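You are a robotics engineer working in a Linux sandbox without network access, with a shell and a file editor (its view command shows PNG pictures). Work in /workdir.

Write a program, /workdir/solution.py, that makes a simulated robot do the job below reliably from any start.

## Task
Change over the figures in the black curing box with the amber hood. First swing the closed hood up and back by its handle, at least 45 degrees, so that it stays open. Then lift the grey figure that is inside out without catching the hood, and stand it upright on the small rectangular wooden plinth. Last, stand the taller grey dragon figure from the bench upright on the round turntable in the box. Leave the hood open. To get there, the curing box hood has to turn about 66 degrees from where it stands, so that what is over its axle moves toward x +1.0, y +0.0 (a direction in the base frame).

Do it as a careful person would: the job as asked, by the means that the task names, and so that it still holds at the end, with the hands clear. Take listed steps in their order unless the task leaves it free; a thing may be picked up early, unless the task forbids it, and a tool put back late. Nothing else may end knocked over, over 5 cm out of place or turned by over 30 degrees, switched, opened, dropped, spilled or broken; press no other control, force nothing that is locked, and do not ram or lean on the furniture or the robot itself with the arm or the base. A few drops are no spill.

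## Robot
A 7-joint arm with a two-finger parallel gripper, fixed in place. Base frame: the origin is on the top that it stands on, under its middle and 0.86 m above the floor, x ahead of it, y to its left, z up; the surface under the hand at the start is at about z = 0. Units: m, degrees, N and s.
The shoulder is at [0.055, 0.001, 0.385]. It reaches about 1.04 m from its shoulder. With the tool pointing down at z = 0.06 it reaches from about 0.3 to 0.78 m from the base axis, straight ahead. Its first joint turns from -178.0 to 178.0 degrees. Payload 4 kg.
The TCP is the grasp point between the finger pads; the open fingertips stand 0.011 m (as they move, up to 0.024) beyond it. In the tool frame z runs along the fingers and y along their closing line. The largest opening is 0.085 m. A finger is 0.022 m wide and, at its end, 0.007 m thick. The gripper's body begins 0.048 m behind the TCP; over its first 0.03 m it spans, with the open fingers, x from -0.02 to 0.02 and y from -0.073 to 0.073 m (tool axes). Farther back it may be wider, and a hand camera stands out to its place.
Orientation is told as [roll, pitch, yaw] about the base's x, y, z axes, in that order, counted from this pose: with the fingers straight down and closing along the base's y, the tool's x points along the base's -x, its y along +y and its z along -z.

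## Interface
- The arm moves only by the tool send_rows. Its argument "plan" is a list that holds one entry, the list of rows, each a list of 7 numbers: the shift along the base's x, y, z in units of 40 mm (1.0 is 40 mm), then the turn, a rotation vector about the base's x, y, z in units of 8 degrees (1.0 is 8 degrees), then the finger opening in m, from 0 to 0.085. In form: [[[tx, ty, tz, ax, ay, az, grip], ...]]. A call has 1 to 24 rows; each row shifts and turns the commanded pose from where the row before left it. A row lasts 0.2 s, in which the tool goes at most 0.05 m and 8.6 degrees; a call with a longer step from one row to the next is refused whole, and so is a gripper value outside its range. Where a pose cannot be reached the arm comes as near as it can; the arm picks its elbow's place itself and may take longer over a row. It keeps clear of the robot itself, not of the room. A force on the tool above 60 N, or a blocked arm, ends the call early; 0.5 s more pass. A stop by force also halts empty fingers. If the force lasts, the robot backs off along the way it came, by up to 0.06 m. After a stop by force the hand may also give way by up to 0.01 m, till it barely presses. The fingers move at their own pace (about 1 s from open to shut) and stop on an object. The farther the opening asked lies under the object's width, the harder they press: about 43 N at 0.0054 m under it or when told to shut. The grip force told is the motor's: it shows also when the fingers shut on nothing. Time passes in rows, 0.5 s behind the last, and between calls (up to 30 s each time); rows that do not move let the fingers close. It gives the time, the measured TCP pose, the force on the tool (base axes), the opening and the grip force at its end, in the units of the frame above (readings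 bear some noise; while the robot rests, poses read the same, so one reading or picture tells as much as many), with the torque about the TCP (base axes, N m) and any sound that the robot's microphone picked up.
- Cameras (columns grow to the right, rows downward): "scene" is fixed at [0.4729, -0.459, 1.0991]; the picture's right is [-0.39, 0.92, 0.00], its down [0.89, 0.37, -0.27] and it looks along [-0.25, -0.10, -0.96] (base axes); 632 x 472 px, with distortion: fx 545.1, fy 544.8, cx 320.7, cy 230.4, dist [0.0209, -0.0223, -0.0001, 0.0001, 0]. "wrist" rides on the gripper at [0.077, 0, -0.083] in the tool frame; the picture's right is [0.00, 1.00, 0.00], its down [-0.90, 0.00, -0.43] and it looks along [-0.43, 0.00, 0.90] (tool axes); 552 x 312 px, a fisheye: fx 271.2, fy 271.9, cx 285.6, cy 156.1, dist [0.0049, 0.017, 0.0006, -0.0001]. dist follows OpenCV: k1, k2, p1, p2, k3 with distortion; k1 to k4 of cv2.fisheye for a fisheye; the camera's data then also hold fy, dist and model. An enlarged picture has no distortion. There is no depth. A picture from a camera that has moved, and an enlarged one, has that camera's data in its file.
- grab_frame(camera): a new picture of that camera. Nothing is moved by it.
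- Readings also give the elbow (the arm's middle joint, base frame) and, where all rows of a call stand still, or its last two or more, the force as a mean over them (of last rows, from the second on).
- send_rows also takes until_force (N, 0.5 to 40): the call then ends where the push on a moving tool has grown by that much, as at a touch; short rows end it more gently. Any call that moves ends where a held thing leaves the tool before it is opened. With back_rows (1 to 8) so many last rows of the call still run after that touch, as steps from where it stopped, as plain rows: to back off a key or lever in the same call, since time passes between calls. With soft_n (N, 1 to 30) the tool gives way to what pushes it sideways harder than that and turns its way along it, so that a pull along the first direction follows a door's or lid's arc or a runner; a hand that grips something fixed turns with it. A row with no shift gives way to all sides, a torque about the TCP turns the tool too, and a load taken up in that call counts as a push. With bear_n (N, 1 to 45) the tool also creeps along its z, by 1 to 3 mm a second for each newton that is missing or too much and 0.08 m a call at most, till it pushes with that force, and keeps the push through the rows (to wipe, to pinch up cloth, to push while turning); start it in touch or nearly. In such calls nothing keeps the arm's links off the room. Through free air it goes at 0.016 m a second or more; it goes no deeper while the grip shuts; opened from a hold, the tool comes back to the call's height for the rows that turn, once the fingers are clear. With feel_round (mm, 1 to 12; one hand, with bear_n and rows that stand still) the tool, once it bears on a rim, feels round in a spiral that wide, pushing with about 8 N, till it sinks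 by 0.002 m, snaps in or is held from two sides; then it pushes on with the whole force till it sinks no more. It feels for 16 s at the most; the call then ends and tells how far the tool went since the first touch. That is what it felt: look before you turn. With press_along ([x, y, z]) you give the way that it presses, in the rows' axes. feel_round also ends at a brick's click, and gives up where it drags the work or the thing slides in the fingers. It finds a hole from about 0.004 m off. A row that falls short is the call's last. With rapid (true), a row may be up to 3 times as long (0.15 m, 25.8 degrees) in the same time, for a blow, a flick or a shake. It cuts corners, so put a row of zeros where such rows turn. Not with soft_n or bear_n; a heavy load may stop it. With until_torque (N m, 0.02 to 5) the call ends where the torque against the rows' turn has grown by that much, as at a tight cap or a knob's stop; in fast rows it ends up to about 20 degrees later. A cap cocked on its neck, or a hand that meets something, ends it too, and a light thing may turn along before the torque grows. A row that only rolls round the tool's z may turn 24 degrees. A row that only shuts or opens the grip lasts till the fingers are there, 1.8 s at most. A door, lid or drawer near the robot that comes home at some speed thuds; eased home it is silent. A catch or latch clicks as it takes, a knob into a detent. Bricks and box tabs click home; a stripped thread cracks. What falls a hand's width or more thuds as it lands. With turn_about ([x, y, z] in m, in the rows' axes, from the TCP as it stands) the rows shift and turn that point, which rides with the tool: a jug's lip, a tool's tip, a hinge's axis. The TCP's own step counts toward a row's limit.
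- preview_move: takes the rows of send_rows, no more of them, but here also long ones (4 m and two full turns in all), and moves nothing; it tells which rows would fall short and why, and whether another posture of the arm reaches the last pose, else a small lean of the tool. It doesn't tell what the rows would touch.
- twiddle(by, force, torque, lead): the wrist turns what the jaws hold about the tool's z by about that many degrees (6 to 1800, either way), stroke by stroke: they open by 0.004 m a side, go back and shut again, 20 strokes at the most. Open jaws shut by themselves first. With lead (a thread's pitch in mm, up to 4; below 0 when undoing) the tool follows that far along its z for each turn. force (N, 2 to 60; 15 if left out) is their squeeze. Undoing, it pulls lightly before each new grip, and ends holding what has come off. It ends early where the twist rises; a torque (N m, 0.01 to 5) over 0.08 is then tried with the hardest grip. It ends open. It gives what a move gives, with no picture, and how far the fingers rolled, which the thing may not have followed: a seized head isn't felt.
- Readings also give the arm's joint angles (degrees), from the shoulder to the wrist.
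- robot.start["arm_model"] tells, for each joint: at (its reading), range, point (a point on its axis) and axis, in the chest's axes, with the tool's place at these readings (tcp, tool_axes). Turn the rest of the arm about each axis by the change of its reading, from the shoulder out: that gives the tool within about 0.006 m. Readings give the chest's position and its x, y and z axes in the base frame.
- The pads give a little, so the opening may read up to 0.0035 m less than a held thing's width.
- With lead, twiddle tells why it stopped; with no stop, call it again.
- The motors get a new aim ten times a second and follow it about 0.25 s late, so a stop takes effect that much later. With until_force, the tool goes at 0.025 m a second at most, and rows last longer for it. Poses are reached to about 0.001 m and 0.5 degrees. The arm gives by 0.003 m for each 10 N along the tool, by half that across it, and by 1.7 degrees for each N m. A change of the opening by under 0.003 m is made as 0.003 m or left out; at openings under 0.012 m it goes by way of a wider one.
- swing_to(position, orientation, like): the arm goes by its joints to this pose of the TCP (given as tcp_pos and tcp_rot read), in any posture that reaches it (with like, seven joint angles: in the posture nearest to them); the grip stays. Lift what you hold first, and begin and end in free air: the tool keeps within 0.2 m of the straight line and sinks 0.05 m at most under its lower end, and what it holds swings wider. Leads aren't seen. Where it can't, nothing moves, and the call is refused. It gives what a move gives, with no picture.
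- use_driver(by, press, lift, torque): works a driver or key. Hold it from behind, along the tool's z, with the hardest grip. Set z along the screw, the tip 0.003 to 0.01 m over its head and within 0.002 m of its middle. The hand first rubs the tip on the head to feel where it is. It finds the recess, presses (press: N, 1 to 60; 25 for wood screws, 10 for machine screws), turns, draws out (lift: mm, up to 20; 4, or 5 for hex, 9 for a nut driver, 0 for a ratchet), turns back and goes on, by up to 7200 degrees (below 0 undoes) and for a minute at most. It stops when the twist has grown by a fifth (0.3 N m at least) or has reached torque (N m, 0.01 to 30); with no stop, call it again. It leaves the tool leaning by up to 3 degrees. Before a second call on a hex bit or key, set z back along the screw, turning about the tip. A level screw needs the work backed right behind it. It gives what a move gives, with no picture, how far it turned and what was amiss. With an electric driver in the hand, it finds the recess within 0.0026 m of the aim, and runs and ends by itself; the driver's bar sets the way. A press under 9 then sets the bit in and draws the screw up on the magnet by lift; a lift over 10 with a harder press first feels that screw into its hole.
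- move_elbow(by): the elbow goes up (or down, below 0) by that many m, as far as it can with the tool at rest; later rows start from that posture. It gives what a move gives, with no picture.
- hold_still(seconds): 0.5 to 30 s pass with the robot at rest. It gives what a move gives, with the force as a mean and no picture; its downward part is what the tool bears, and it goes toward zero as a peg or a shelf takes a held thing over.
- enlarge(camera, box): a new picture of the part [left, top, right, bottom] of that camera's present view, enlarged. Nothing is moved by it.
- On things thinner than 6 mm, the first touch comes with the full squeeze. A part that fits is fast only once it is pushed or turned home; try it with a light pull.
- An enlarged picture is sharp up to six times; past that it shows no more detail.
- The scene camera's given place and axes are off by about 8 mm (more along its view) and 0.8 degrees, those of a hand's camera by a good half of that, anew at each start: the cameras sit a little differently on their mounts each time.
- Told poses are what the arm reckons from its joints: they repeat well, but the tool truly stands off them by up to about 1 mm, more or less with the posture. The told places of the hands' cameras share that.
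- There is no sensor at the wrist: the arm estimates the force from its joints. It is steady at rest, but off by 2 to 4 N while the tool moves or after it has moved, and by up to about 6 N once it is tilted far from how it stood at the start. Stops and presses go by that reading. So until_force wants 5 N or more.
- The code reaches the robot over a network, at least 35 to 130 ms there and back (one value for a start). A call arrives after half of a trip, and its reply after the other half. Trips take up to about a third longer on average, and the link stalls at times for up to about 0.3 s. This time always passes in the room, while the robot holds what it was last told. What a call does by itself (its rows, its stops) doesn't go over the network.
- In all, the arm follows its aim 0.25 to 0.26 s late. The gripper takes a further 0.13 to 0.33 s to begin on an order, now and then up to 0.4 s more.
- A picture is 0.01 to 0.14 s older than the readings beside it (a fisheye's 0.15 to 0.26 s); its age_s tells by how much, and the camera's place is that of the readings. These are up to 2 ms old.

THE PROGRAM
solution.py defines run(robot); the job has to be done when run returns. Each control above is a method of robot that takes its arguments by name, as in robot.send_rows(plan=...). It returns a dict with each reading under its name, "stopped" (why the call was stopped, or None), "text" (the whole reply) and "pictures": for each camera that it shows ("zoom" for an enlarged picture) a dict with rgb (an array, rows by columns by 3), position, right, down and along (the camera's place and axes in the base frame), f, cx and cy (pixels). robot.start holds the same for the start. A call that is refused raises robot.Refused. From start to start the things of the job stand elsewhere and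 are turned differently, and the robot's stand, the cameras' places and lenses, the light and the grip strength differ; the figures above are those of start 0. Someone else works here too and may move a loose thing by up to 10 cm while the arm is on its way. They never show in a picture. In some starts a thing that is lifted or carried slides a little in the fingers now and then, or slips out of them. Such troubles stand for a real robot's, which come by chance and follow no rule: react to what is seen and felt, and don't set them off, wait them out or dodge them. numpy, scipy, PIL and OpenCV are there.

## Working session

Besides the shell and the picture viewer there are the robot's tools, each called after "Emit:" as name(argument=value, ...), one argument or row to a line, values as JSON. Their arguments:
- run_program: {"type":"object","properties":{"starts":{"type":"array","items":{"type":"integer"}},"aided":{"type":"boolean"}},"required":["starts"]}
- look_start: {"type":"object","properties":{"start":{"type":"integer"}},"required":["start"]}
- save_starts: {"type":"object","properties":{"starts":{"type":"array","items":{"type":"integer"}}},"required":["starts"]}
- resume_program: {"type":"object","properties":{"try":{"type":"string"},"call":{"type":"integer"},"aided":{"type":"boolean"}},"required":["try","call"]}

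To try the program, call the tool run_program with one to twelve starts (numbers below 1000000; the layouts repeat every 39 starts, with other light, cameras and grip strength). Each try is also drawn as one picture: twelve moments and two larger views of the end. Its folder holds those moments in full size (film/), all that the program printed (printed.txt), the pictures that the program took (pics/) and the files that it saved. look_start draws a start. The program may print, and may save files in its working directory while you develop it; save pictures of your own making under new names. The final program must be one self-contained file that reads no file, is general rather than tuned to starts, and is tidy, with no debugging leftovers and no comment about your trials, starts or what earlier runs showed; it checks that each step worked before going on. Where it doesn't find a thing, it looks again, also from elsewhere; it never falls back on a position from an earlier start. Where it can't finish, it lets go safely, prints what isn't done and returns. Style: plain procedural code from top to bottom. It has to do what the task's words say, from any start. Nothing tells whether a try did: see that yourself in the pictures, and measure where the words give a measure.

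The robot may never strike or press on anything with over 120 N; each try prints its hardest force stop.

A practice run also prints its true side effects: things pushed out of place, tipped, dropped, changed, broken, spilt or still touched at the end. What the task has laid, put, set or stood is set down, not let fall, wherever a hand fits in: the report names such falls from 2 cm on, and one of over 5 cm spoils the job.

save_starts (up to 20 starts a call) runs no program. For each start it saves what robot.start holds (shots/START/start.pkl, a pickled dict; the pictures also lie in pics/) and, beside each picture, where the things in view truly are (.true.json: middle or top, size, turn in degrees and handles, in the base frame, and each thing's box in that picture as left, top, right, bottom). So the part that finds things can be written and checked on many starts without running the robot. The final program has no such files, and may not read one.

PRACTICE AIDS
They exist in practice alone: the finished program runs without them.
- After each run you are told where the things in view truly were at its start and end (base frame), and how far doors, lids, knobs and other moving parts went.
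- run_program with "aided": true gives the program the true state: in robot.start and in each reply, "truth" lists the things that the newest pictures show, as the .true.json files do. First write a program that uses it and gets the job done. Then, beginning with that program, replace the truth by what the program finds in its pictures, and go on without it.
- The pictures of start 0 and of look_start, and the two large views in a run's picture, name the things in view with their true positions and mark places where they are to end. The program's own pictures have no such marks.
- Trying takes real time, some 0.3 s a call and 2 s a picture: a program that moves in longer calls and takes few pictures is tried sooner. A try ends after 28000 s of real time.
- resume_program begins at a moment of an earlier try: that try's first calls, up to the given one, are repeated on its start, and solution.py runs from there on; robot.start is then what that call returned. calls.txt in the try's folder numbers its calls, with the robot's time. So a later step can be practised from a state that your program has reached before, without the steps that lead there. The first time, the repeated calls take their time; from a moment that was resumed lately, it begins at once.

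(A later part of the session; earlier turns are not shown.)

View /workdir/dev/v.png

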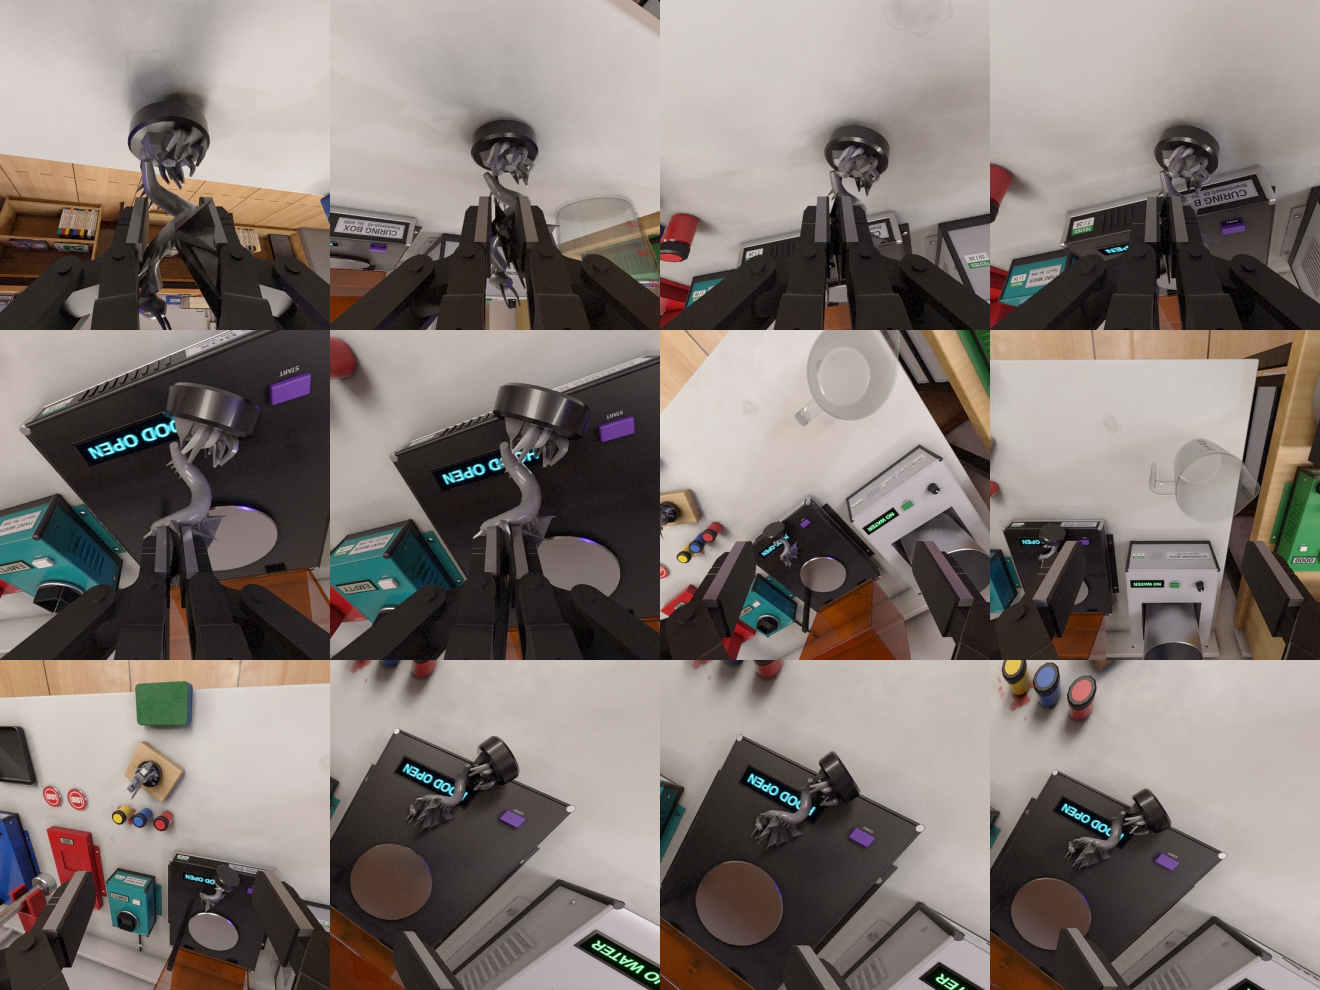

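```bash
cd /workdir && ls && wc -l src/*.py && cat dev/final.sh dev/mk.sh && cat src/a_head.py src/f_job.py
```

```text
dev
pics
runs
shots
solution.py
src
start0
  130 src/a_head.py
  158 src/b_see.py
  128 src/c_move.py
  290 src/d_find.py
  197 src/e_plan.py
  329 src/f_job.py
 1232 total
#!/bin/sh
# clean build: src without the log lines
cd /workdir; cat src/[a-z]_*.py | grep -v '^ *log(\|^ *if .*: log(' > solution.py; python3 dev/lint.py; awk 'length>120{print "long",NR,length}' solution.py; grep -n "log(" solution.py; wc -l solution.py
#!/bin/sh
cd /workdir; cat src/[a-z]_*.py dev/dbg.py "$@" > solution.py; python3 -m pyflakes solution.py 2>/dev/null; python3 -c "import runpy;runpy.run_path('solution.py')"; wc -l solution.py
"""Change over the figures in the curing box: open the hood, robot figure out, dragon in."""
import itertools
from types import SimpleNamespace

import cv2
import numpy as np
from scipy.ndimage import distance_transform_edt, gaussian_filter, map_coordinates, maximum_filter
from scipy.optimize import least_squares
from scipy.spatial.transform import Rotation

UP = np.array([0.0, 0.0, 1.0])

# The curing box, in its own frame: origin on the bench under the turntable, x toward the hinge.
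BOX_SIZE = np.array([0.29, 0.23, 0.04])
BOX_MIDDLE = np.array([-0.03, 0.0, 0.0])
TABLE_RADIUS, TABLE_TOP = 0.058, 0.048
BUTTON = np.array([-0.145, 0.07, 0.046])
DISPLAY, DISPLAY_SIZE = np.array([-0.145, -0.025, 0.041]), np.array([0.03, 0.09, 0.0])
HINGE = np.array([0.092, 0.0, 0.044])
HANDLE = np.array([-0.078, 0.0, 0.197])
HOOD_SIZE = np.array([0.182, 0.19, 0.128])
LAMP_POST = np.array([0.065, -0.07, 0.155])
HOOD_SWING, HOOD_OPEN = 73, 63
BENCH_SIZE, BENCH_MIDDLE = np.array([0.52, 0.8, 0.0]), np.array([-0.24, 0.0, 0.0])

# Space left to the machines beside the box, in its frame: x from, y from, y to, height.
MACHINES = [(-0.11, 0.165, 0.7, 0.114), (-0.02, 0.165, 0.7, 0.2), (-0.085, -0.7, -0.13, 0.1),
            (-0.2, -0.7, -0.34, 0.32), (-0.35, 0.46, 0.7, 0.15), (-0.07, 0.42, 0.7, 0.32)]
SHELF_CORNER = (-0.05, 0.46)

# Poses of the hand, in the box's frame, that show the bench and the box.
BENCH_LOOKS = [(-0.265, 0.24, 0.4, 0, 0, -40), (-0.385, 0.24, 0.38, 0, 0, 0), (-0.385, 0, 0.36, -20, 0, 0),
               (-0.245, -0.02, 0.32, -20, 15, 0)]
BOX_LOOKS = [(-0.285, 0.06, 0.32, 0, 0, 80), (-0.195, 0.05, 0.3, 0, -25, 0)]
HOOD_LOOK = (-0.15, 0.1, 0.31, 0, -25, -15)
BESIDE_HOOD = (-0.065, 0.1, 0.32)
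REST = (-0.3, 0.15, 0.33, 0, 0, 0)

# Places before the box from which a figure can be carried in past the button.
GATES = [(-0.225, -0.015, 0.0), (-0.225, 0.01, 0.0)]

# The loose things.
PLINTH_SIZE = np.array([0.1, 0.08, 0.025])
BASE_RADIUS, BASE_HEIGHT = 0.0255, 0.014
JUG_FOOT, JUG_RADIUS, JUG_HEIGHT = 0.05, 0.06, 0.145
JUG_HANDLE = np.array([[0.065, 0.0095, 0.13], [0.098, 0.0095, 0.128], [0.095, 0.0095, 0.03]])
CLUTTER_HEIGHT = 0.048

# The figures. Their marks are prominent points, in mm from the middle of the foot. A grip is the
# figure's turn against the hand, its leeway, the hand's shift to the side in m, and its cost.
ROBOT = dict(
    name="robot figure", height=0.08, grip_height=0.045, lean=38, lying_tilt=110,
    grips=[(0, 18, 0, 0), (180, 18, 0, 0), (90, 18, 0, 1.1), (-90, 18, 0, 1.1)],
    marks=[(18, -2, 66), (-19, 0, 66), (3, -3, 74), (-2, 1, 72), (9, 8, 64), (-5, 5, 64), (10, -6, 64),
           (-11, -6, 64), (15, 4, 66), (-12, 3, 62), (14, 11, 70), (-14, 11, 70), (0, -12, 56),
           (7, -19, 34), (5, -22, 24), (3, 19, 24), (-2, 19, 32)])
DRAGON = dict(
    name="dragon", height=0.106, grip_height=0.07, lean=32, lying_tilt=95,
    grips=[(10, 18, 0.002, 0), (62, 14, 0.011, 0.9), (-128, 14, -0.01, 0.9), (110, 10, -0.012, 1.5),
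           (180, 10, -0.004, 2)],
    marks=[(4, -9, 102), (-4, -9, 92), (-8, -7, 84), (-10, -1, 80), (-13, 5, 78), (-7, 6, 82), (-15, 13, 90),
           (-16, 19, 94), (-25, 17, 84), (-27, 23, 80), (-29, 14, 70), (-2, 9, 88), (4, 12, 92),
           (14, 16, 93), (28, 20, 82), (29, 15, 70), (13, 0, 56)])

# Balls that cover one half of the open hand: x, y, z and radius in mm, in the tool's frame.
HALF_HAND = np.array([
    (0, 47, 3, 9), (0, 51, -20, 14), (0, 55, -45, 19), (0, 50, -70, 22), (0, 18, -70, 23), (-33, 5, -88, 22),
    (97, 8, -101, 25), (72, 5, -100, 23), (63, 24, -150, 27), (0, 2, -110, 45), (0, 2, -160, 46),
    (0, 2, -220, 48), (0, 2, -300, 58)]) / 1000
HAND = np.concatenate([HALF_HAND, HALF_HAND * [1, -1, 1, 1]])
UPPER_ARM, FOREARM, WRIST_BACK, LONGEST_ARM, REACH = 0.42, 0.314, 0.31, 0.71, 0.98
OPEN, TRAVEL_HEIGHT, STAND_OFF, CARRY_GAP = 0.085, 0.3, 0.07, 0.012

# The map of the bench: the size of its cells, and its corner in the box's frame.
CELL = np.array([0.006, 0.006, 0.004])
CORNER = np.array([-0.75, -0.51, 0.0])

# What is known of the hand and of the room; filled in as the job goes on.
hand = SimpleNamespace()
room = SimpleNamespace(plinth=SimpleNamespace())


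# ---------------------------------------------------------------- geometry

def unit(v):
    return v / (np.linalg.norm(v, axis=-1, keepdims=True) + 1e-12)


def turned(roll=0.0, pitch=0.0, yaw=0.0):
    """Rotation matrices from angles in degrees, which may be arrays."""
    angles = np.stack(np.broadcast_arrays(roll, pitch, yaw), -1)
    matrices = Rotation.from_euler("xyz", angles.reshape(-1, 3), degrees=True).as_matrix()
    return matrices.reshape(angles.shape + (3,))


def placed(points, at, axes):
    """Points of a body, in the base frame, for one pose of the body or for many."""
    return np.asarray(at)[..., None, :] + np.asarray(points) @ np.swapaxes(axes, -1, -2)


def local(points, thing):
    return (points - thing.at) @ thing.axes


def body(at, axes):
    return SimpleNamespace(at=np.asarray(at, float), axes=axes)


def flat_body(pose):
    """A thing on the bench, from [x, y, yaw]."""
    return body(on_level(pose, 0.0), turned(yaw=pose[..., 2]))


def on_level(xy, z):
    return np.concatenate([xy[..., :2], np.broadcast_to(z, xy.shape[:-1])[..., None]], -1)


def grid(*ranges):
    return np.stack(np.meshgrid(*ranges, indexing="ij"), -1).reshape(-1, len(ranges))


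def circle(radius, count=28):
    angle = np.linspace(0, 2 * np.pi, count, endpoint=False)
    return np.stack([radius * np.cos(angle), radius * np.sin(angle), 0 * angle], -1)


def rectangle(size, count=9):
    corners = np.array([[1, 1, 0], [-1, 1, 0], [-1, -1, 0], [1, -1, 0], [1, 1, 0]]) * size / 2
    return np.concatenate([np.linspace(a, b, count) for a, b in zip(corners, corners[1:])])


# ---------------------------------------------------------------- the job

def box_pose(pose):
    return pose_of(room.box.at + room.box.axes @ pose[:3], np.add(pose[3:], room.box_yaw * UP))


def is_at(pose, slack=0.005):
    gap = np.abs(hand.pose - pose)
    return gap[:3].max() < slack and gap[3:].max() < 4


def high(pose):
    """The pose at the height for travelling, drawn toward the shoulder if it is out of reach there."""
    pose = raised(pose, max(0.0, TRAVEL_HEIGHT - pose[2]))
    arm = backed(pose, WRIST_BACK)[:3] - hand.shoulder
    excess = np.linalg.norm(arm[:2]) - np.sqrt(LONGEST_ARM ** 2 - arm[2] ** 2)
    return pose - max(0.0, excess) * np.r_[unit(arm[:2]), 0, 0, 0, 0]


def travel_way(pose):
    """Up, across and down. Wide turns are made upright over the middle of the bench."""
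    way = [high(hand.pose), high(pose), pose]
    if abs(pose[5] - hand.pose[5]) > 100:
        way[1:1] = [np.r_[box_pose(REST)[:5], yaw] for yaw in (hand.pose[5], pose[5])]
    return way


def travel(pose):
    for _ in range(3):
        keep_elbow_up()
        if not move(*travel_way(pose)):
            return
    raise RuntimeError("the arm's way is blocked")


def look_from(poses):
    views = []
    for pose in poses:
        travel(box_pose(pose))
        views.append(take_view())
    return views


def set_box(pose):
    room.box, room.box_yaw = flat_body(pose), pose[2]


def rough_box():
    """Look for the box with the scene camera, then with the wrist camera from round the robot."""
    rows, columns = hand.robot.start["pictures"]["scene"]["rgb"].shape[:2]
    for swing in (0, -35, -35, 35, 35, 35, 35):
        if swing:
            toward = bearing(hand.pose) + swing
            move(pose_of(turned(yaw=toward) @ [0.42, 0, 0.5], [0, -10, toward + 15]))
        scene = make_view(hand.robot.enlarge(camera="scene", box=[0, 0, columns, rows])["pictures"]["zoom"])
        found = spot_box(scene) or spot_box(take_view())
        if found:
            return found[0]
    raise RuntimeError("the curing box was not found")


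def find_box():
    """Place the box exactly, and learn from the same views how the wrist camera sits."""
    for _ in range(2):
        rough = rough_box()
        set_box(rough)
        hand.lens.error = np.zeros(6)
        views = look_from(BENCH_LOOKS + BOX_LOOKS)
        hand.lens.error = mounting_error(views)
        pose, rating = fit_box([shifted(view, hand.lens.error) for view in views], rough)
        log("box", pose.round(3), round(rating, 2), (hand.lens.error * 1000).round())
        if rating > 0.6:
            return set_box(pose)
    raise RuntimeError("the curing box was not seen clearly")


def hood_is_open():
    for poses in ([HOOD_LOOK], [BOX_LOOKS[-1], BENCH_LOOKS[-1], HOOD_LOOK]):
        room.hood_angle, rating = fit_hood(look_from(poses))
        log("hood", round(room.hood_angle, 1), round(rating, 2))
        if rating > 0.4:
            return room.hood_angle > HOOD_OPEN
    raise RuntimeError("the hood was not seen clearly")


def handle_pose(angle):
    """The hand comes from the side, so that one attitude serves the whole swing."""
    tool = room.box.axes @ turned(pitch=-22) @ turned(roll=-41) @ turned(yaw=90) * [-1, 1, -1]
    bar = room.box.at + room.box.axes @ (HINGE + turned(pitch=angle) @ (HANDLE - HINGE))
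    return backed(pose_of(bar, angles_of(tool)), 0.015)


def open_hood():
    for _ in range(4):
        if hood_is_open():
            return
        angle = room.hood_angle if room.hood_angle > 3 else 0.0
        grasp = handle_pose(angle)
        hand.grip = 0.028
        travel(backed(grasp, 0.075))
        move(grasp, step=0.01, until_force=8)
        if is_at(grasp):
            set_grip(0.0)
            if 0.003 < hand.width < 0.012:
                move(*[handle_pose(a) for a in np.linspace(angle, HOOD_SWING, 25)[1:]])
            set_grip(0.018)
        move(backed(hand.pose, 0.06), step=0.015)
        move(np.r_[room.box.at + room.box.axes @ BESIDE_HOOD, grasp[3:]])
        set_grip(OPEN)
    if not hood_is_open():
        raise RuntimeError("the hood would not open")


def survey_bench():
    """Find the plinth, the jug and the small things in the way, and give the views."""
    views = []
    for poses in (BENCH_LOOKS, BOX_LOOKS + [np.add(pose, [0.04, -0.04, -0.03, 0, 0, 15]) for pose in BENCH_LOOKS]):
        views += look_from(poses)
        plinth, rating = fit_plinth(views, bench_cells(0.012))
        log("plinth", plinth.at.round(3), round(rating, 2))
        if rating > 0.52:
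            vars(room.plinth).update(vars(plinth))
            jug, rating = fit_jug(views)
            log("jug", jug.at.round(3), jug.axes[:2, 0].round(1), round(rating, 2))
            room.jug = jug if rating > 0.5 else None
            room.clutter = find_clutter(views)
            return views
    raise RuntimeError("the plinth was not found")


def look_down(place, flip):
    """Three close views from above, for stereo. Over the box they keep before the raised hood."""
    place = on_level(place, level(place))
    under_hood = within(place, room.box, BOX_SIZE, BOX_MIDDLE) * np.clip(local(place, room.box)[0] + 0.06, 0, 0.1)
    views = []
    for offset in circle(-0.033 if flip else 0.033, 3):
        over = pose_above(place - under_hood * room.box.axes[:, 0], 10 - 200 * under_hood)
        travel(over + np.r_[offset, 0, 0, 0])
        views.append(take_view(place + 0.03 * UP, 0.14))
    return views


def likely_places(figure):
    """Where the figure is expected, then whatever else stands on the bench and the box's top, nearest first."""
    box_top = placed(grid([-0.12, 0], [-0.09, 0, 0.09], [0.0]), room.box.at, room.box.axes)
    cells = np.concatenate([map_cells()[1][room.clutter], box_top.repeat(20, 0)])
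    cells = cells[within(cells, room.box, BENCH_SIZE, BENCH_MIDDLE) & near_enough(cells)]
    places = [spine(figure)[1]]
    while len(cells) and len(places) < 17:
        nearest = cells[np.linalg.norm(cells - places[0], axis=1).argmin()]
        places.append(cells[np.linalg.norm(cells - nearest, axis=1) < 0.06].mean(0))
        cells = cells[np.linalg.norm(cells - places[-1], axis=1) > 0.06]
    return places


def find_figure(figure, places, flip=False):
    """Look at these places in turn until the figure is seen, with flip from other sides. Says whether it was."""
    for place in places:
        views = look_down(place, flip)
        follow_plinth(views)
        found = fit_figure(figure, views, place)
        if found and np.linalg.norm((found.at - place)[:2]) > 0.055:
            found = fit_figure(figure, look_down(found.at, flip), found.at)
        if found:
            vars(figure).update(vars(found))
            return True
    return False


def first_guess(views):
    """Where the bench's views show a round black base."""
    def score(places, scale):
        return base_match(views, on_level(places, 0.0), np.eye(3), scale)

    return on_level(best_fit(score, bench_cells(0.006)[:, :2], [0.006, 0.006], 0.004)[0], 0.0)


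def has_moved(figure):
    """A last look, from the stand-off, for the rim of the figure's base, which shows best on the light bench."""
    view = take_view(figure.at, 0.08)
    feet = body(on_level(grid(*around(figure.at, 0.006, 0.001)), figure.at[2]), figure.axes)
    rating = (rim_match([view], feet, 0.0, 0.0015) + rim_match([view], feet, BASE_HEIGHT, 0.0015)).max()
    log("last look", round(rating, 2))
    return rating < (0.5 if figure.at[2] < 0.01 and not figure.tried else 0.15)


def is_holding():
    return hand.grip == 0 and hand.width > 0.004 and hand.squeeze > 5


def let_go():
    set_grip(OPEN)
    hand.load = None
    move(backed(hand.pose, STAND_OFF), step=0.015)


def pick_up(figure, spots):
    """Grip the figure. Says whether it is held."""
    poses, costs = grasp_poses(figure, spots)
    untried = (pose for pose in poses[costs < 25] if not any(
        np.abs((pose - tried) * [1000, 1000, 1000, 1, 1, 1]).max() < 10 for tried in figure.tried))
    grasp = next((pose for pose in untried if in_reach(travel_way(way_in(pose)[0]) + way_in(pose))), None)
    if grasp is None:
        raise RuntimeError(f"there is no room to take the {figure.name}")
    log("grasp", grasp.round(3), "rel", round((np.degrees(np.arctan2(figure.axes[1, 0], figure.axes[0, 0])) - grasp[5] + 180) % 360 - 180), costs[:2].round(2), costs[[np.array_equal(p, grasp) for p in poses]].round(2))
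    travel(way_in(grasp)[0])
    ready = not move(backed(grasp, STAND_OFF), step=0.02) and not has_moved(figure)
    figure.tried.append(grasp)
    if not ready:
        return False
    move(grasp, step=0.008, until_force=7)
    if is_at(grasp):
        figure.last_seen = take_view(), body(figure.at, figure.axes)
        log("pregrip", figure.name, figure.at.round(4), figure.axes.round(3))
        set_grip(0.0)
        log("closed", hand.width, hand.squeeze)
        if is_holding() and follow_held(figure, take_view(), lifted=False):
            hand.load = figure
            return True
    let_go()
    return False


def touch_down(height):
    """Lower the hand until what it holds bears on something, which is expected at this height."""
    for _ in range(2):
        move(raised(hand.pose, level(hand.pose[:3]) + 0.01 - hand.pose[2]), step=0.0025, until_force=6)
        log("touch", round(1000 * (hand.pose[2] - height)), hand.width)
        if hand.pose[2] < height + 0.005 or not is_holding():
            break


def carry(figure, spots):
    """Carry the gripped figure to one of the spots, leg by leg, and set it down.

    If it has shifted much in the fingers, it is set down nearby, to be gripped anew.
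    """
    held = gripped = in_tool(figure, hand.pose)
    move(raised(hand.pose, CARRY_GAP), step=0.006)
    for legs_left in range(14, -1, -1):
        view = take_view()
        vars(figure).update(vars(in_room(held, hand.pose)))
        log("at", hand.pose.round(3), hand.width, round(hand.squeeze))
        if not is_holding():
            return let_go()
        recognised = follow_held(figure, view, lifted=True)
        held = in_tool(figure, hand.pose)
        slide = local(np.zeros(3), held)[2] - local(np.zeros(3), gripped)[2]
        if spots is None and (not recognised or slide > 0.016 or held.axes[:, 2] @ gripped.axes[:, 2] < 0.94):
            spots = free_spots(figure)
            log("loose grip", round(slide, 3), spots[:1].round(2))
        if figure.goal is room.plinth and follow_plinth([view]):
            map_room(figure)
        ends = set_down_poses(held, hand.pose, figure.goal.at[None] if spots is None else spots)[0]
        gaps = np.abs(ends[:8] - hand.pose)
        there = (gaps[:, :2].max(1) < (0.005 if spots is None else 0.02)) & (gaps[:, 3:].max(1) < 9)
        if there.any() or not legs_left:
            break
        ways = (carry_way(figure, held, ends[k:k + 2]) for k in range(0, 24, 2))
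        leg = next((way[:count] for way, count in ways if in_reach(way)), None)
        if leg is None:
            break
        keep_elbow_up()
        move(*leg, step=0.02)
    touch_down(ends[there.argmax(), 2] if there.any() else hand.pose[2] - figure.at[2] + level(figure.at))
    figure.tried.clear()
    let_go()


def follow_plinth(views):
    """Says whether these views show that the plinth has been moved, and notes its new place."""
    plinth, rating = fit_plinth(views, grid(*around(room.plinth.at, 0.11, 0.012), [0.0]))
    moved = rating > 0.5 and np.linalg.norm(plinth.at - room.plinth.at) > 0.006
    if rating > 0.4: log("  plinth now", (1000 * (plinth.at - room.plinth.at)).round(), round(rating, 2))
    if moved:
        vars(room.plinth).update(vars(plinth))
    return moved


def is_placed(figure):
    return is_standing(figure) and np.linalg.norm((figure.at - figure.goal.at)[:2]) < 0.013


def put_in_place(figure):
    """Move the figure until a look shows it upright in its place. If it has fallen, stand it up first."""
    for _ in range(8):
        if not find_figure(figure, likely_places(figure)):
            survey_bench()
            if not find_figure(figure, likely_places(figure), flip=True):
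                raise RuntimeError(f"the {figure.name} was not found")
        if is_placed(figure):
            return
        map_room(figure)
        spots = None if is_standing(figure) else free_spots(figure)
        if pick_up(figure, figure.goal.at[None] if spots is None else spots):
            carry(figure, spots)
            if is_placed(figure) and find_figure(figure, [figure.at]) and is_placed(figure):
                return
        survey_bench()
    raise RuntimeError(f"the {figure.name} could not be set in its place")


def run(robot):
    begin(robot)
    to_do = ["open the hood", "stand the robot figure on the plinth", "stand the dragon on the turntable"]
    try:
        find_box()
        open_hood()
        to_do.pop(0)
        views = survey_bench()
        robot_figure = SimpleNamespace(**ROBOT, at=room.box.at, axes=np.eye(3), goal=room.plinth, tried=[])
        dragon = SimpleNamespace(**DRAGON, at=first_guess(views), axes=np.eye(3), goal=room.box, tried=[])
        room.figures = [robot_figure, dragon]
        find_figure(dragon, likely_places(dragon))
        put_in_place(robot_figure)
        to_do.pop(0)
        survey_bench()
        put_in_place(dragon)
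        to_do = ["make sure that the robot figure still stands and the hood is still open"]
        put_in_place(robot_figure)
        open_hood()
        travel(box_pose(REST))
    except (RuntimeError, robot.Refused) as problem:
        if hand.load:
            touch_down(hand.pose[2] - CARRY_GAP)
        if hand.grip == 0:
            let_go()
        print(f"Stopped, since {problem}. Not done: {'; '.join(to_do)}.")
```

```bash
cd /workdir && cat src/d_find.py
```

```text
# ---------------------------------------------------------------- finding things

def around(point, reach, step):
    span = np.arange(-reach, reach + step / 2, step)
    return point[0] + span, point[1] + span


def near_enough(points):
    return np.linalg.norm((points - hand.shoulder)[:, :2], axis=1) < REACH


def bench_cells(step):
    """Places on the bench before the machines, in the base frame."""
    cells = grid(np.arange(-0.55, -0.11, step), np.arange(-0.36, 0.44, step), [0.0])
    cells = placed(cells, room.box.at, room.box.axes)
    return cells[near_enough(cells)]


def within(points, thing, size, middle=0.0):
    return (np.abs(local(points, thing) - middle)[..., :2] < size[:2] / 2).all(-1)


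def level(points):
    """The height of what a figure would stand on at these places."""
    return np.select([np.linalg.norm((points - room.box.at)[..., :2], axis=-1) < TABLE_RADIUS,
                      within(points, room.box, BOX_SIZE, BOX_MIDDLE), within(points, room.plinth, PLINTH_SIZE)],
                     [TABLE_TOP, BOX_SIZE[2], PLINTH_SIZE[2]], 0.0)


def machine_height(points):
    x, y, _ = np.moveaxis(local(points, room.box), -1, 0)
    return np.max([height * ((x > front) & (y > right) & (y < left)) for front, right, left, height in MACHINES], 0)


def hood_at(box, angle):
    """The hood as a body with its origin in the middle of its open side."""
    axes = box.axes @ turned(pitch=angle)
    return body(box.at + box.axes @ HINGE - axes[..., 0] * HOOD_SIZE[0] / 2, axes)


def hood_match(views, hood, scale):
    return outline_match(views, "warm", rectangle(HOOD_SIZE), HOOD_SIZE[2], hood.at, hood.axes, scale, 0.3)


def box_match(views, poses, scale):
    """The amber hood's outline, with the purple button and the cyan display before it."""
    box = flat_body(poses)
    score = 2 * hood_match(views, hood_at(box, 0.0), scale)
    for channel, spots in (("purple", [BUTTON]), ("cyan", DISPLAY + np.outer([-1, 0, 1], [0, 0.02, 0]))):
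        spots = placed(spots, box.at, box.axes)
        colour = [sample(view, channel, project(view, spots), 0.005 / pixel_size(view, spots)) for view in views]
        score += np.nan_to_num(np.tanh(np.mean(colour, -1) / 0.3)).max(0) / 2
    return score / 3


def spot_box(view):
    """The box anywhere in one picture, roughly."""
    cyan = sample(view, "cyan", all_pixels(view), 0.008 * view.f / view.at[2])
    cyan = np.nan_to_num(cyan)
    peaks = np.argwhere((cyan == maximum_filter(cyan, 9)) & (cyan > 0.1))
    peaks = peaks[np.argsort(-cyan[tuple(peaks.T)])[:40]]
    if not len(peaks):
        return None
    toward = rays(view, peaks[:, ::-1])
    displays = view.at + toward * (DISPLAY[2] - view.at[2]) / toward[:, 2:]
    turns = grid(np.arange(-180, 180, 5.0), np.arange(-0.03, 0.031, 0.01))
    offsets = np.einsum("nij,nj->ni", turned(yaw=turns[:, 0]), DISPLAY + np.outer(turns[:, 1], [0, 1, 0]))
    poses = on_level(displays[:, None] - offsets, turns[:, 0]).reshape(-1, 3)
    pose, score = best_fit(lambda p, scale: box_match([view], p, scale), poses, [0.01, 0.01, 5], 0.008)
    return (pose, score) if score > 0.5 else None


def fit_box(views, rough):
    poses = grid(*around(rough, 0.05, 0.01), rough[2] + np.arange(-8, 9, 4))
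    return best_fit(lambda p, scale: box_match(views, p, scale), poses, [0.01, 0.01, 4], 0.006)


def fit_hood(views):
    angle, score = best_fit(lambda p, scale: hood_match(views, hood_at(room.box, p[:, 0]), scale),
                            grid(np.arange(0.0, 86.0)), [2], 0.004, keep=3)
    return angle[0], score


def fit_plinth(views, places):
    def score(poses, scale):
        plinth = flat_body(poses)
        return outline_match(views, "warm", rectangle(PLINTH_SIZE, 6), PLINTH_SIZE[2],
                             plinth.at, plinth.axes, scale, 0.2)

    places = places[~within(places, room.box, BOX_SIZE + 0.06, BOX_MIDDLE)]
    poses = np.concatenate([on_level(places, yaw) for yaw in range(0, 180, 15)])
    pose, score = best_fit(score, poses, [0.012, 0.012, 15], 0.008)
    return flat_body(pose), score


def base_match(views, at, axes, scale):
    return outline_match(views, "dark", circle(BASE_RADIUS), BASE_HEIGHT, at, axes, scale, 0.6)


def rim_match(views, figure, height, scale):
    return loop_match(views, placed(circle(BASE_RADIUS, 24) + height * UP, figure.at, figure.axes), scale)


def faint_lines(views, loops, scale):
    steps = np.concatenate([edge_steps(view, "dark", loop, scale)[0] for view in views for loop in loops], -1)
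    faint = np.tanh(np.abs(steps) / 0.05) * np.exp(-(steps / 0.5) ** 2)
    return np.nansum(faint, -1) / np.maximum(np.isfinite(steps).sum(-1), steps.shape[-1] / 3)


def fit_jug(views):
    """The clear jug shows only as faint lines: its rim, its foot and its handle."""
    def score(places, scale):
        return faint_lines(views, [on_level(places, z)[:, None] + circle(radius, 40)
                                   for radius, z in ((JUG_RADIUS, JUG_HEIGHT), (JUG_FOOT, 0.0))], scale)

    place, rating = best_fit(score, bench_cells(0.007)[:, :2], [0.007, 0.007], 0.003)
    jugs = flat_body(on_level(np.tile(place, (180, 1)), np.arange(0, 360, 2)))
    edge = np.concatenate([np.linspace(a, b, 10) for a, b in zip(JUG_HANDLE, JUG_HANDLE[1:])])
    handle = np.concatenate([edge, edge[::-1] * [1, -1, 1]])
    best = faint_lines(views, [placed(handle, jugs.at, jugs.axes)], 0.002).argmax()
    return body(jugs.at[best], jugs.axes[best]), rating


def map_cells():
    """The map's cells in the box's frame, and the same in the base frame."""
    xs, ys = CORNER[0] + CELL[0] * np.arange(170), CORNER[1] + CELL[1] * np.arange(190)
    cells = grid(xs, ys, [0.0]).reshape(len(xs), len(ys), 3)
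    return cells, placed(cells, room.box.at, room.box.axes)


def find_clutter(views):
    """The map's cells that show as bare bench in none of the views."""
    cells, ground = map_cells()
    bare = np.zeros(cells.shape[:2], bool)
    for view in views:
        plain = True
        for channel, limit in (("dark", 0.5), ("warm", 0.22), ("purple", 0.12)):
            usual = np.nanmedian(sample(view, channel, project(view, bench_cells(0.02))))
            plain = plain & (np.abs(sample(view, channel, project(view, ground + 0.02 * UP)) - usual) < limit)
        bare |= plain
    return ~bare & (cells[..., 0] < -0.11) & ~within(ground, room.box, BOX_SIZE + 0.02, BOX_MIDDLE)


def stereo(views, centre, reach):
    """Gives a function that tells, from 0 to 1, how well the views agree on something raised near points."""
    xs, ys = around(centre, reach, 0.0008)
    ground = grid(xs, ys, [0.0]).reshape(len(xs), len(ys), 3)
    details = [np.where(view.hidden, 0, gaussian_filter(view.channels["dark"], 0.8)
                        - gaussian_filter(view.channels["dark"], 3)) for view in views]
    floor, layers = maximum_filter(level(ground), 11), []
    for z in np.arange(0.0, 0.19, 0.002):
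        flats = [cv2.remap(detail, project(view, ground + z * UP).astype(np.float32), None, cv2.INTER_LINEAR)
                 for view, detail in zip(views, details)]
        flats = [(flat, np.sqrt(cv2.blur(flat * flat, (5, 5)) + 0.02 ** 2)) for flat in flats]
        agreement = np.min([cv2.blur(a * b, (5, 5)) / (size_a * size_b)
                            for (a, size_a), (b, size_b) in itertools.combinations(flats, 2)], 0)
        layers.append(cv2.blur(agreement.clip(0) * (z > floor + 0.006), (3, 3))[::2, ::2])
    near, wide = (maximum_filter(np.stack(layers, -1), (n, n, n + 2)) for n in (3, 5))

    def agreement_at(points, scale):
        index = np.moveaxis((points - ground[0, 0]) / [0.0016, 0.0016, 0.002], -1, 0)
        return map_coordinates(wide if scale > 0.0024 else near, index, order=1)

    return agreement_at


def standing_body(poses):
    """From its foot's [x, y, yaw]. With its base partly on the turntable, it leans outward."""
    foot = on_level(poses, level(on_level(poses, 0.0)))
    outward = on_level(foot - room.box.at, 0.0)
    beyond = np.linalg.norm(outward, axis=-1, keepdims=True) - TABLE_RADIUS
    lean = ((beyond > 0) & (beyond < BASE_RADIUS)) * (TABLE_TOP - BOX_SIZE[2]) / (BASE_RADIUS + np.abs(beyond))
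    tipping = Rotation.from_rotvec(lean * np.cross(UP, unit(outward))).as_matrix()
    return body(foot + BASE_RADIUS * lean * UP, tipping @ turned(yaw=poses[..., 2]))


def lying_body(poses, tilt):
    """From its foot's [x, y, heading, spin]."""
    foot = on_level(poses, level(on_level(poses, 0.0)) + BASE_RADIUS + 0.002)
    return body(foot, turned(pitch=tilt, yaw=poses[..., 2]) @ turned(yaw=poses[..., 3]))


def shape_match(figure, agreement, thing, scale):
    """How well the stereo views show the figure's marks, with free air round them, at this pose."""
    beside = np.concatenate([circle(0.045, 8) + 0.04 * UP, circle(0.045, 8) + 0.07 * UP,
                             circle(0.012, 4) + (figure.height + 0.025) * UP])
    on, off = (agreement(placed(points, thing.at, thing.axes), scale).mean(-1)
               for points in (np.array(figure.marks) / 1000, beside))
    other = next(other for other in room.figures if other is not figure)
    return on - off - (np.linalg.norm(thing.at - other.at, axis=-1) < 0.03)


def fit_standing(figure, views, agreement, centre):
    def shape(poses, scale):
        return shape_match(figure, agreement, standing_body(poses), scale)

    def score(poses, scale):
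        return shape(poses, scale) + rim_match(views, standing_body(poses), BASE_HEIGHT, scale)

    poses = grid(*around(centre, 0.072, 0.004), np.arange(0, 360, 15))
    poses = poses[np.argsort(-rate_all(shape, poses, 0.003))[:6000]]
    pose, rating = best_fit(score, poses, [0.004, 0.004, 15], 0.003)
    log("fit", figure.name, pose.round(3), round(shape(pose, 0.0012), 2), round(rating, 2))
    return standing_body(pose), rating * (shape(pose, 0.0012) > 0.42)


def fit_lying(figure, views, agreement, centre):
    """The dark displays of the box and the machines look like a base on its side, so they are left out."""
    def foot_match(poses, scale):
        thing = lying_body(poses, figure.lying_tilt)
        return base_match(views, thing.at, thing.axes, scale)

    def score(poses, scale):
        thing = lying_body(poses, figure.lying_tilt)
        return shape_match(figure, agreement, thing, scale) + 2 * foot_match(poses, scale)

    poses = grid(*around(centre, 0.095, 0.005), np.arange(0, 360, 15), [0.0])
    feet = on_level(poses, 0.0)
    poses = poses[(machine_height(feet) == 0) & ~within(feet, room.box, DISPLAY_SIZE + 0.03, DISPLAY)]
    poses = poses[np.argsort(-rate_all(foot_match, poses, 0.004))[:400]]
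    poses = np.concatenate([poses + [0, 0, 0, spin] for spin in range(0, 360, 30)])
    pose, rating = best_fit(score, poses, [0.005, 0.005, 15, 30], 0.003)
    foot = foot_match(pose, 0.0012)
    log("lying", figure.name, pose.round(3), round(rating - 2 * foot, 2), round(foot, 2))
    return lying_body(pose, figure.lying_tilt) if foot > 0.45 and rating - 2 * foot > 0.26 else None


def fit_figure(figure, views, centre):
    """The figure near the centre, or None. Unless it clearly stands, it may have fallen."""
    agreement = stereo(views, centre, 0.125)
    standing, rating = fit_standing(figure, views, agreement, centre)
    if rating > 1.15:
        return standing
    enough = 0.65 if standing.at[2] >= BOX_SIZE[2] else 0.76
    return fit_lying(figure, views, agreement, centre) or (standing if rating > enough else None)


def facing_skin(figure, eye):
    """Points in the figure's frame, roughly where an eye there sees its lower part."""
    toward = unit(on_level(eye, 0.0))
    across, height = grid(np.arange(-0.018, 0.019, 0.002), np.arange(0.022, figure.grip_height - 0.011, 0.002)).T
    trunk = np.outer(across, np.cross(UP, toward)) + np.outer(height, UP) + 0.006 * toward
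    wall = np.concatenate([circle(BASE_RADIUS + 0.001, 80) + z * UP for z in np.arange(-0.002, 0.015, 0.002)])
    top = grid(*around([0, 0], 0.024, 0.0024), [0.018])
    base = np.concatenate([wall, top[np.linalg.norm(top[:, :2], axis=1) < 0.024]])
    return np.concatenate([trunk, base[base @ toward > -0.007]])


def follow_held(figure, view, lifted):
    """Correct the gripped figure's pose by matching its edges with those in the last view of it.

    Closing jaws shift and spin it on the ground; once lifted, it slides and swings between them.
    Says whether the figure was recognised.
    """
    last_view, last = figure.last_seen
    skin = facing_skin(figure, local(last_view.at, last))
    pinched, closing = local(hand.pose[:3], figure), tool_axes(hand.pose)[:, 1]

    def moved(changes):
        axes = turned(changes[..., 3], changes[..., 4]) @ figure.axes @ turned(yaw=changes[..., 5])
        return body(figure.at + changes[..., :3], axes)

    def doubt(changes):
        thing = moved(changes)
        slide = thing.at + thing.axes @ pinched - hand.pose[:3]
        twist = np.linalg.norm(thing.axes @ (closing @ figure.axes) - closing, axis=-1)
        sunk = np.maximum(level(figure.at) - 0.003 - thing.at[:, 2], 0)
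        odd = 0.1 * twist if lifted else np.abs(changes) @ [0, 0, 12, 0.002, 0.002, 0]
        return odd + (slide ** 2).sum(1) / 0.09 ** 2 + (sunk / 0.01) ** 2 + 0.0005 * np.abs(changes[:, 3:]).sum(1)

    def score(changes, scale):
        points = skin[::7] if len(changes) > 1 else skin
        thing = moved(changes)
        before = grain(last_view, placed(points, last.at, last.axes), scale)
        now = grain(view, placed(points, thing.at, thing.axes), scale)
        return (unit(now) @ unit(before).conj()).real - doubt(changes)

    rating = unchanged = score(np.zeros((1, 6)), 0.0012)[0]
    if unchanged < 0.65:
        leans = np.arange(-36, 37, 12)
        changes = grid(*around([0, 0], 0.048, 0.004), np.arange(-0.024, 0.013, 0.006), leans, leans, [0.0])
        change, rating = best_fit(score, changes[doubt(changes) < 0.17], [0.004, 0.004, 0.006, 12, 12, 20], 0.003)
        log("  change", (change * [1000, 1000, 1000, 1, 1, 1]).round())
        if rating > max(0.3, unchanged + 0.05):
            vars(figure).update(vars(moved(change)))
    log("held", round(unchanged, 2), round(rating, 2), (figure.at + figure.axes[:, 2] * (0.053 if figure.height > 0.1 else 0.0365)).round(3), "tilt", round(tilt_of(figure)))
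    if rating > 0.3:
        figure.last_seen = view, body(figure.at, figure.axes)
    return rating > 0.3
```

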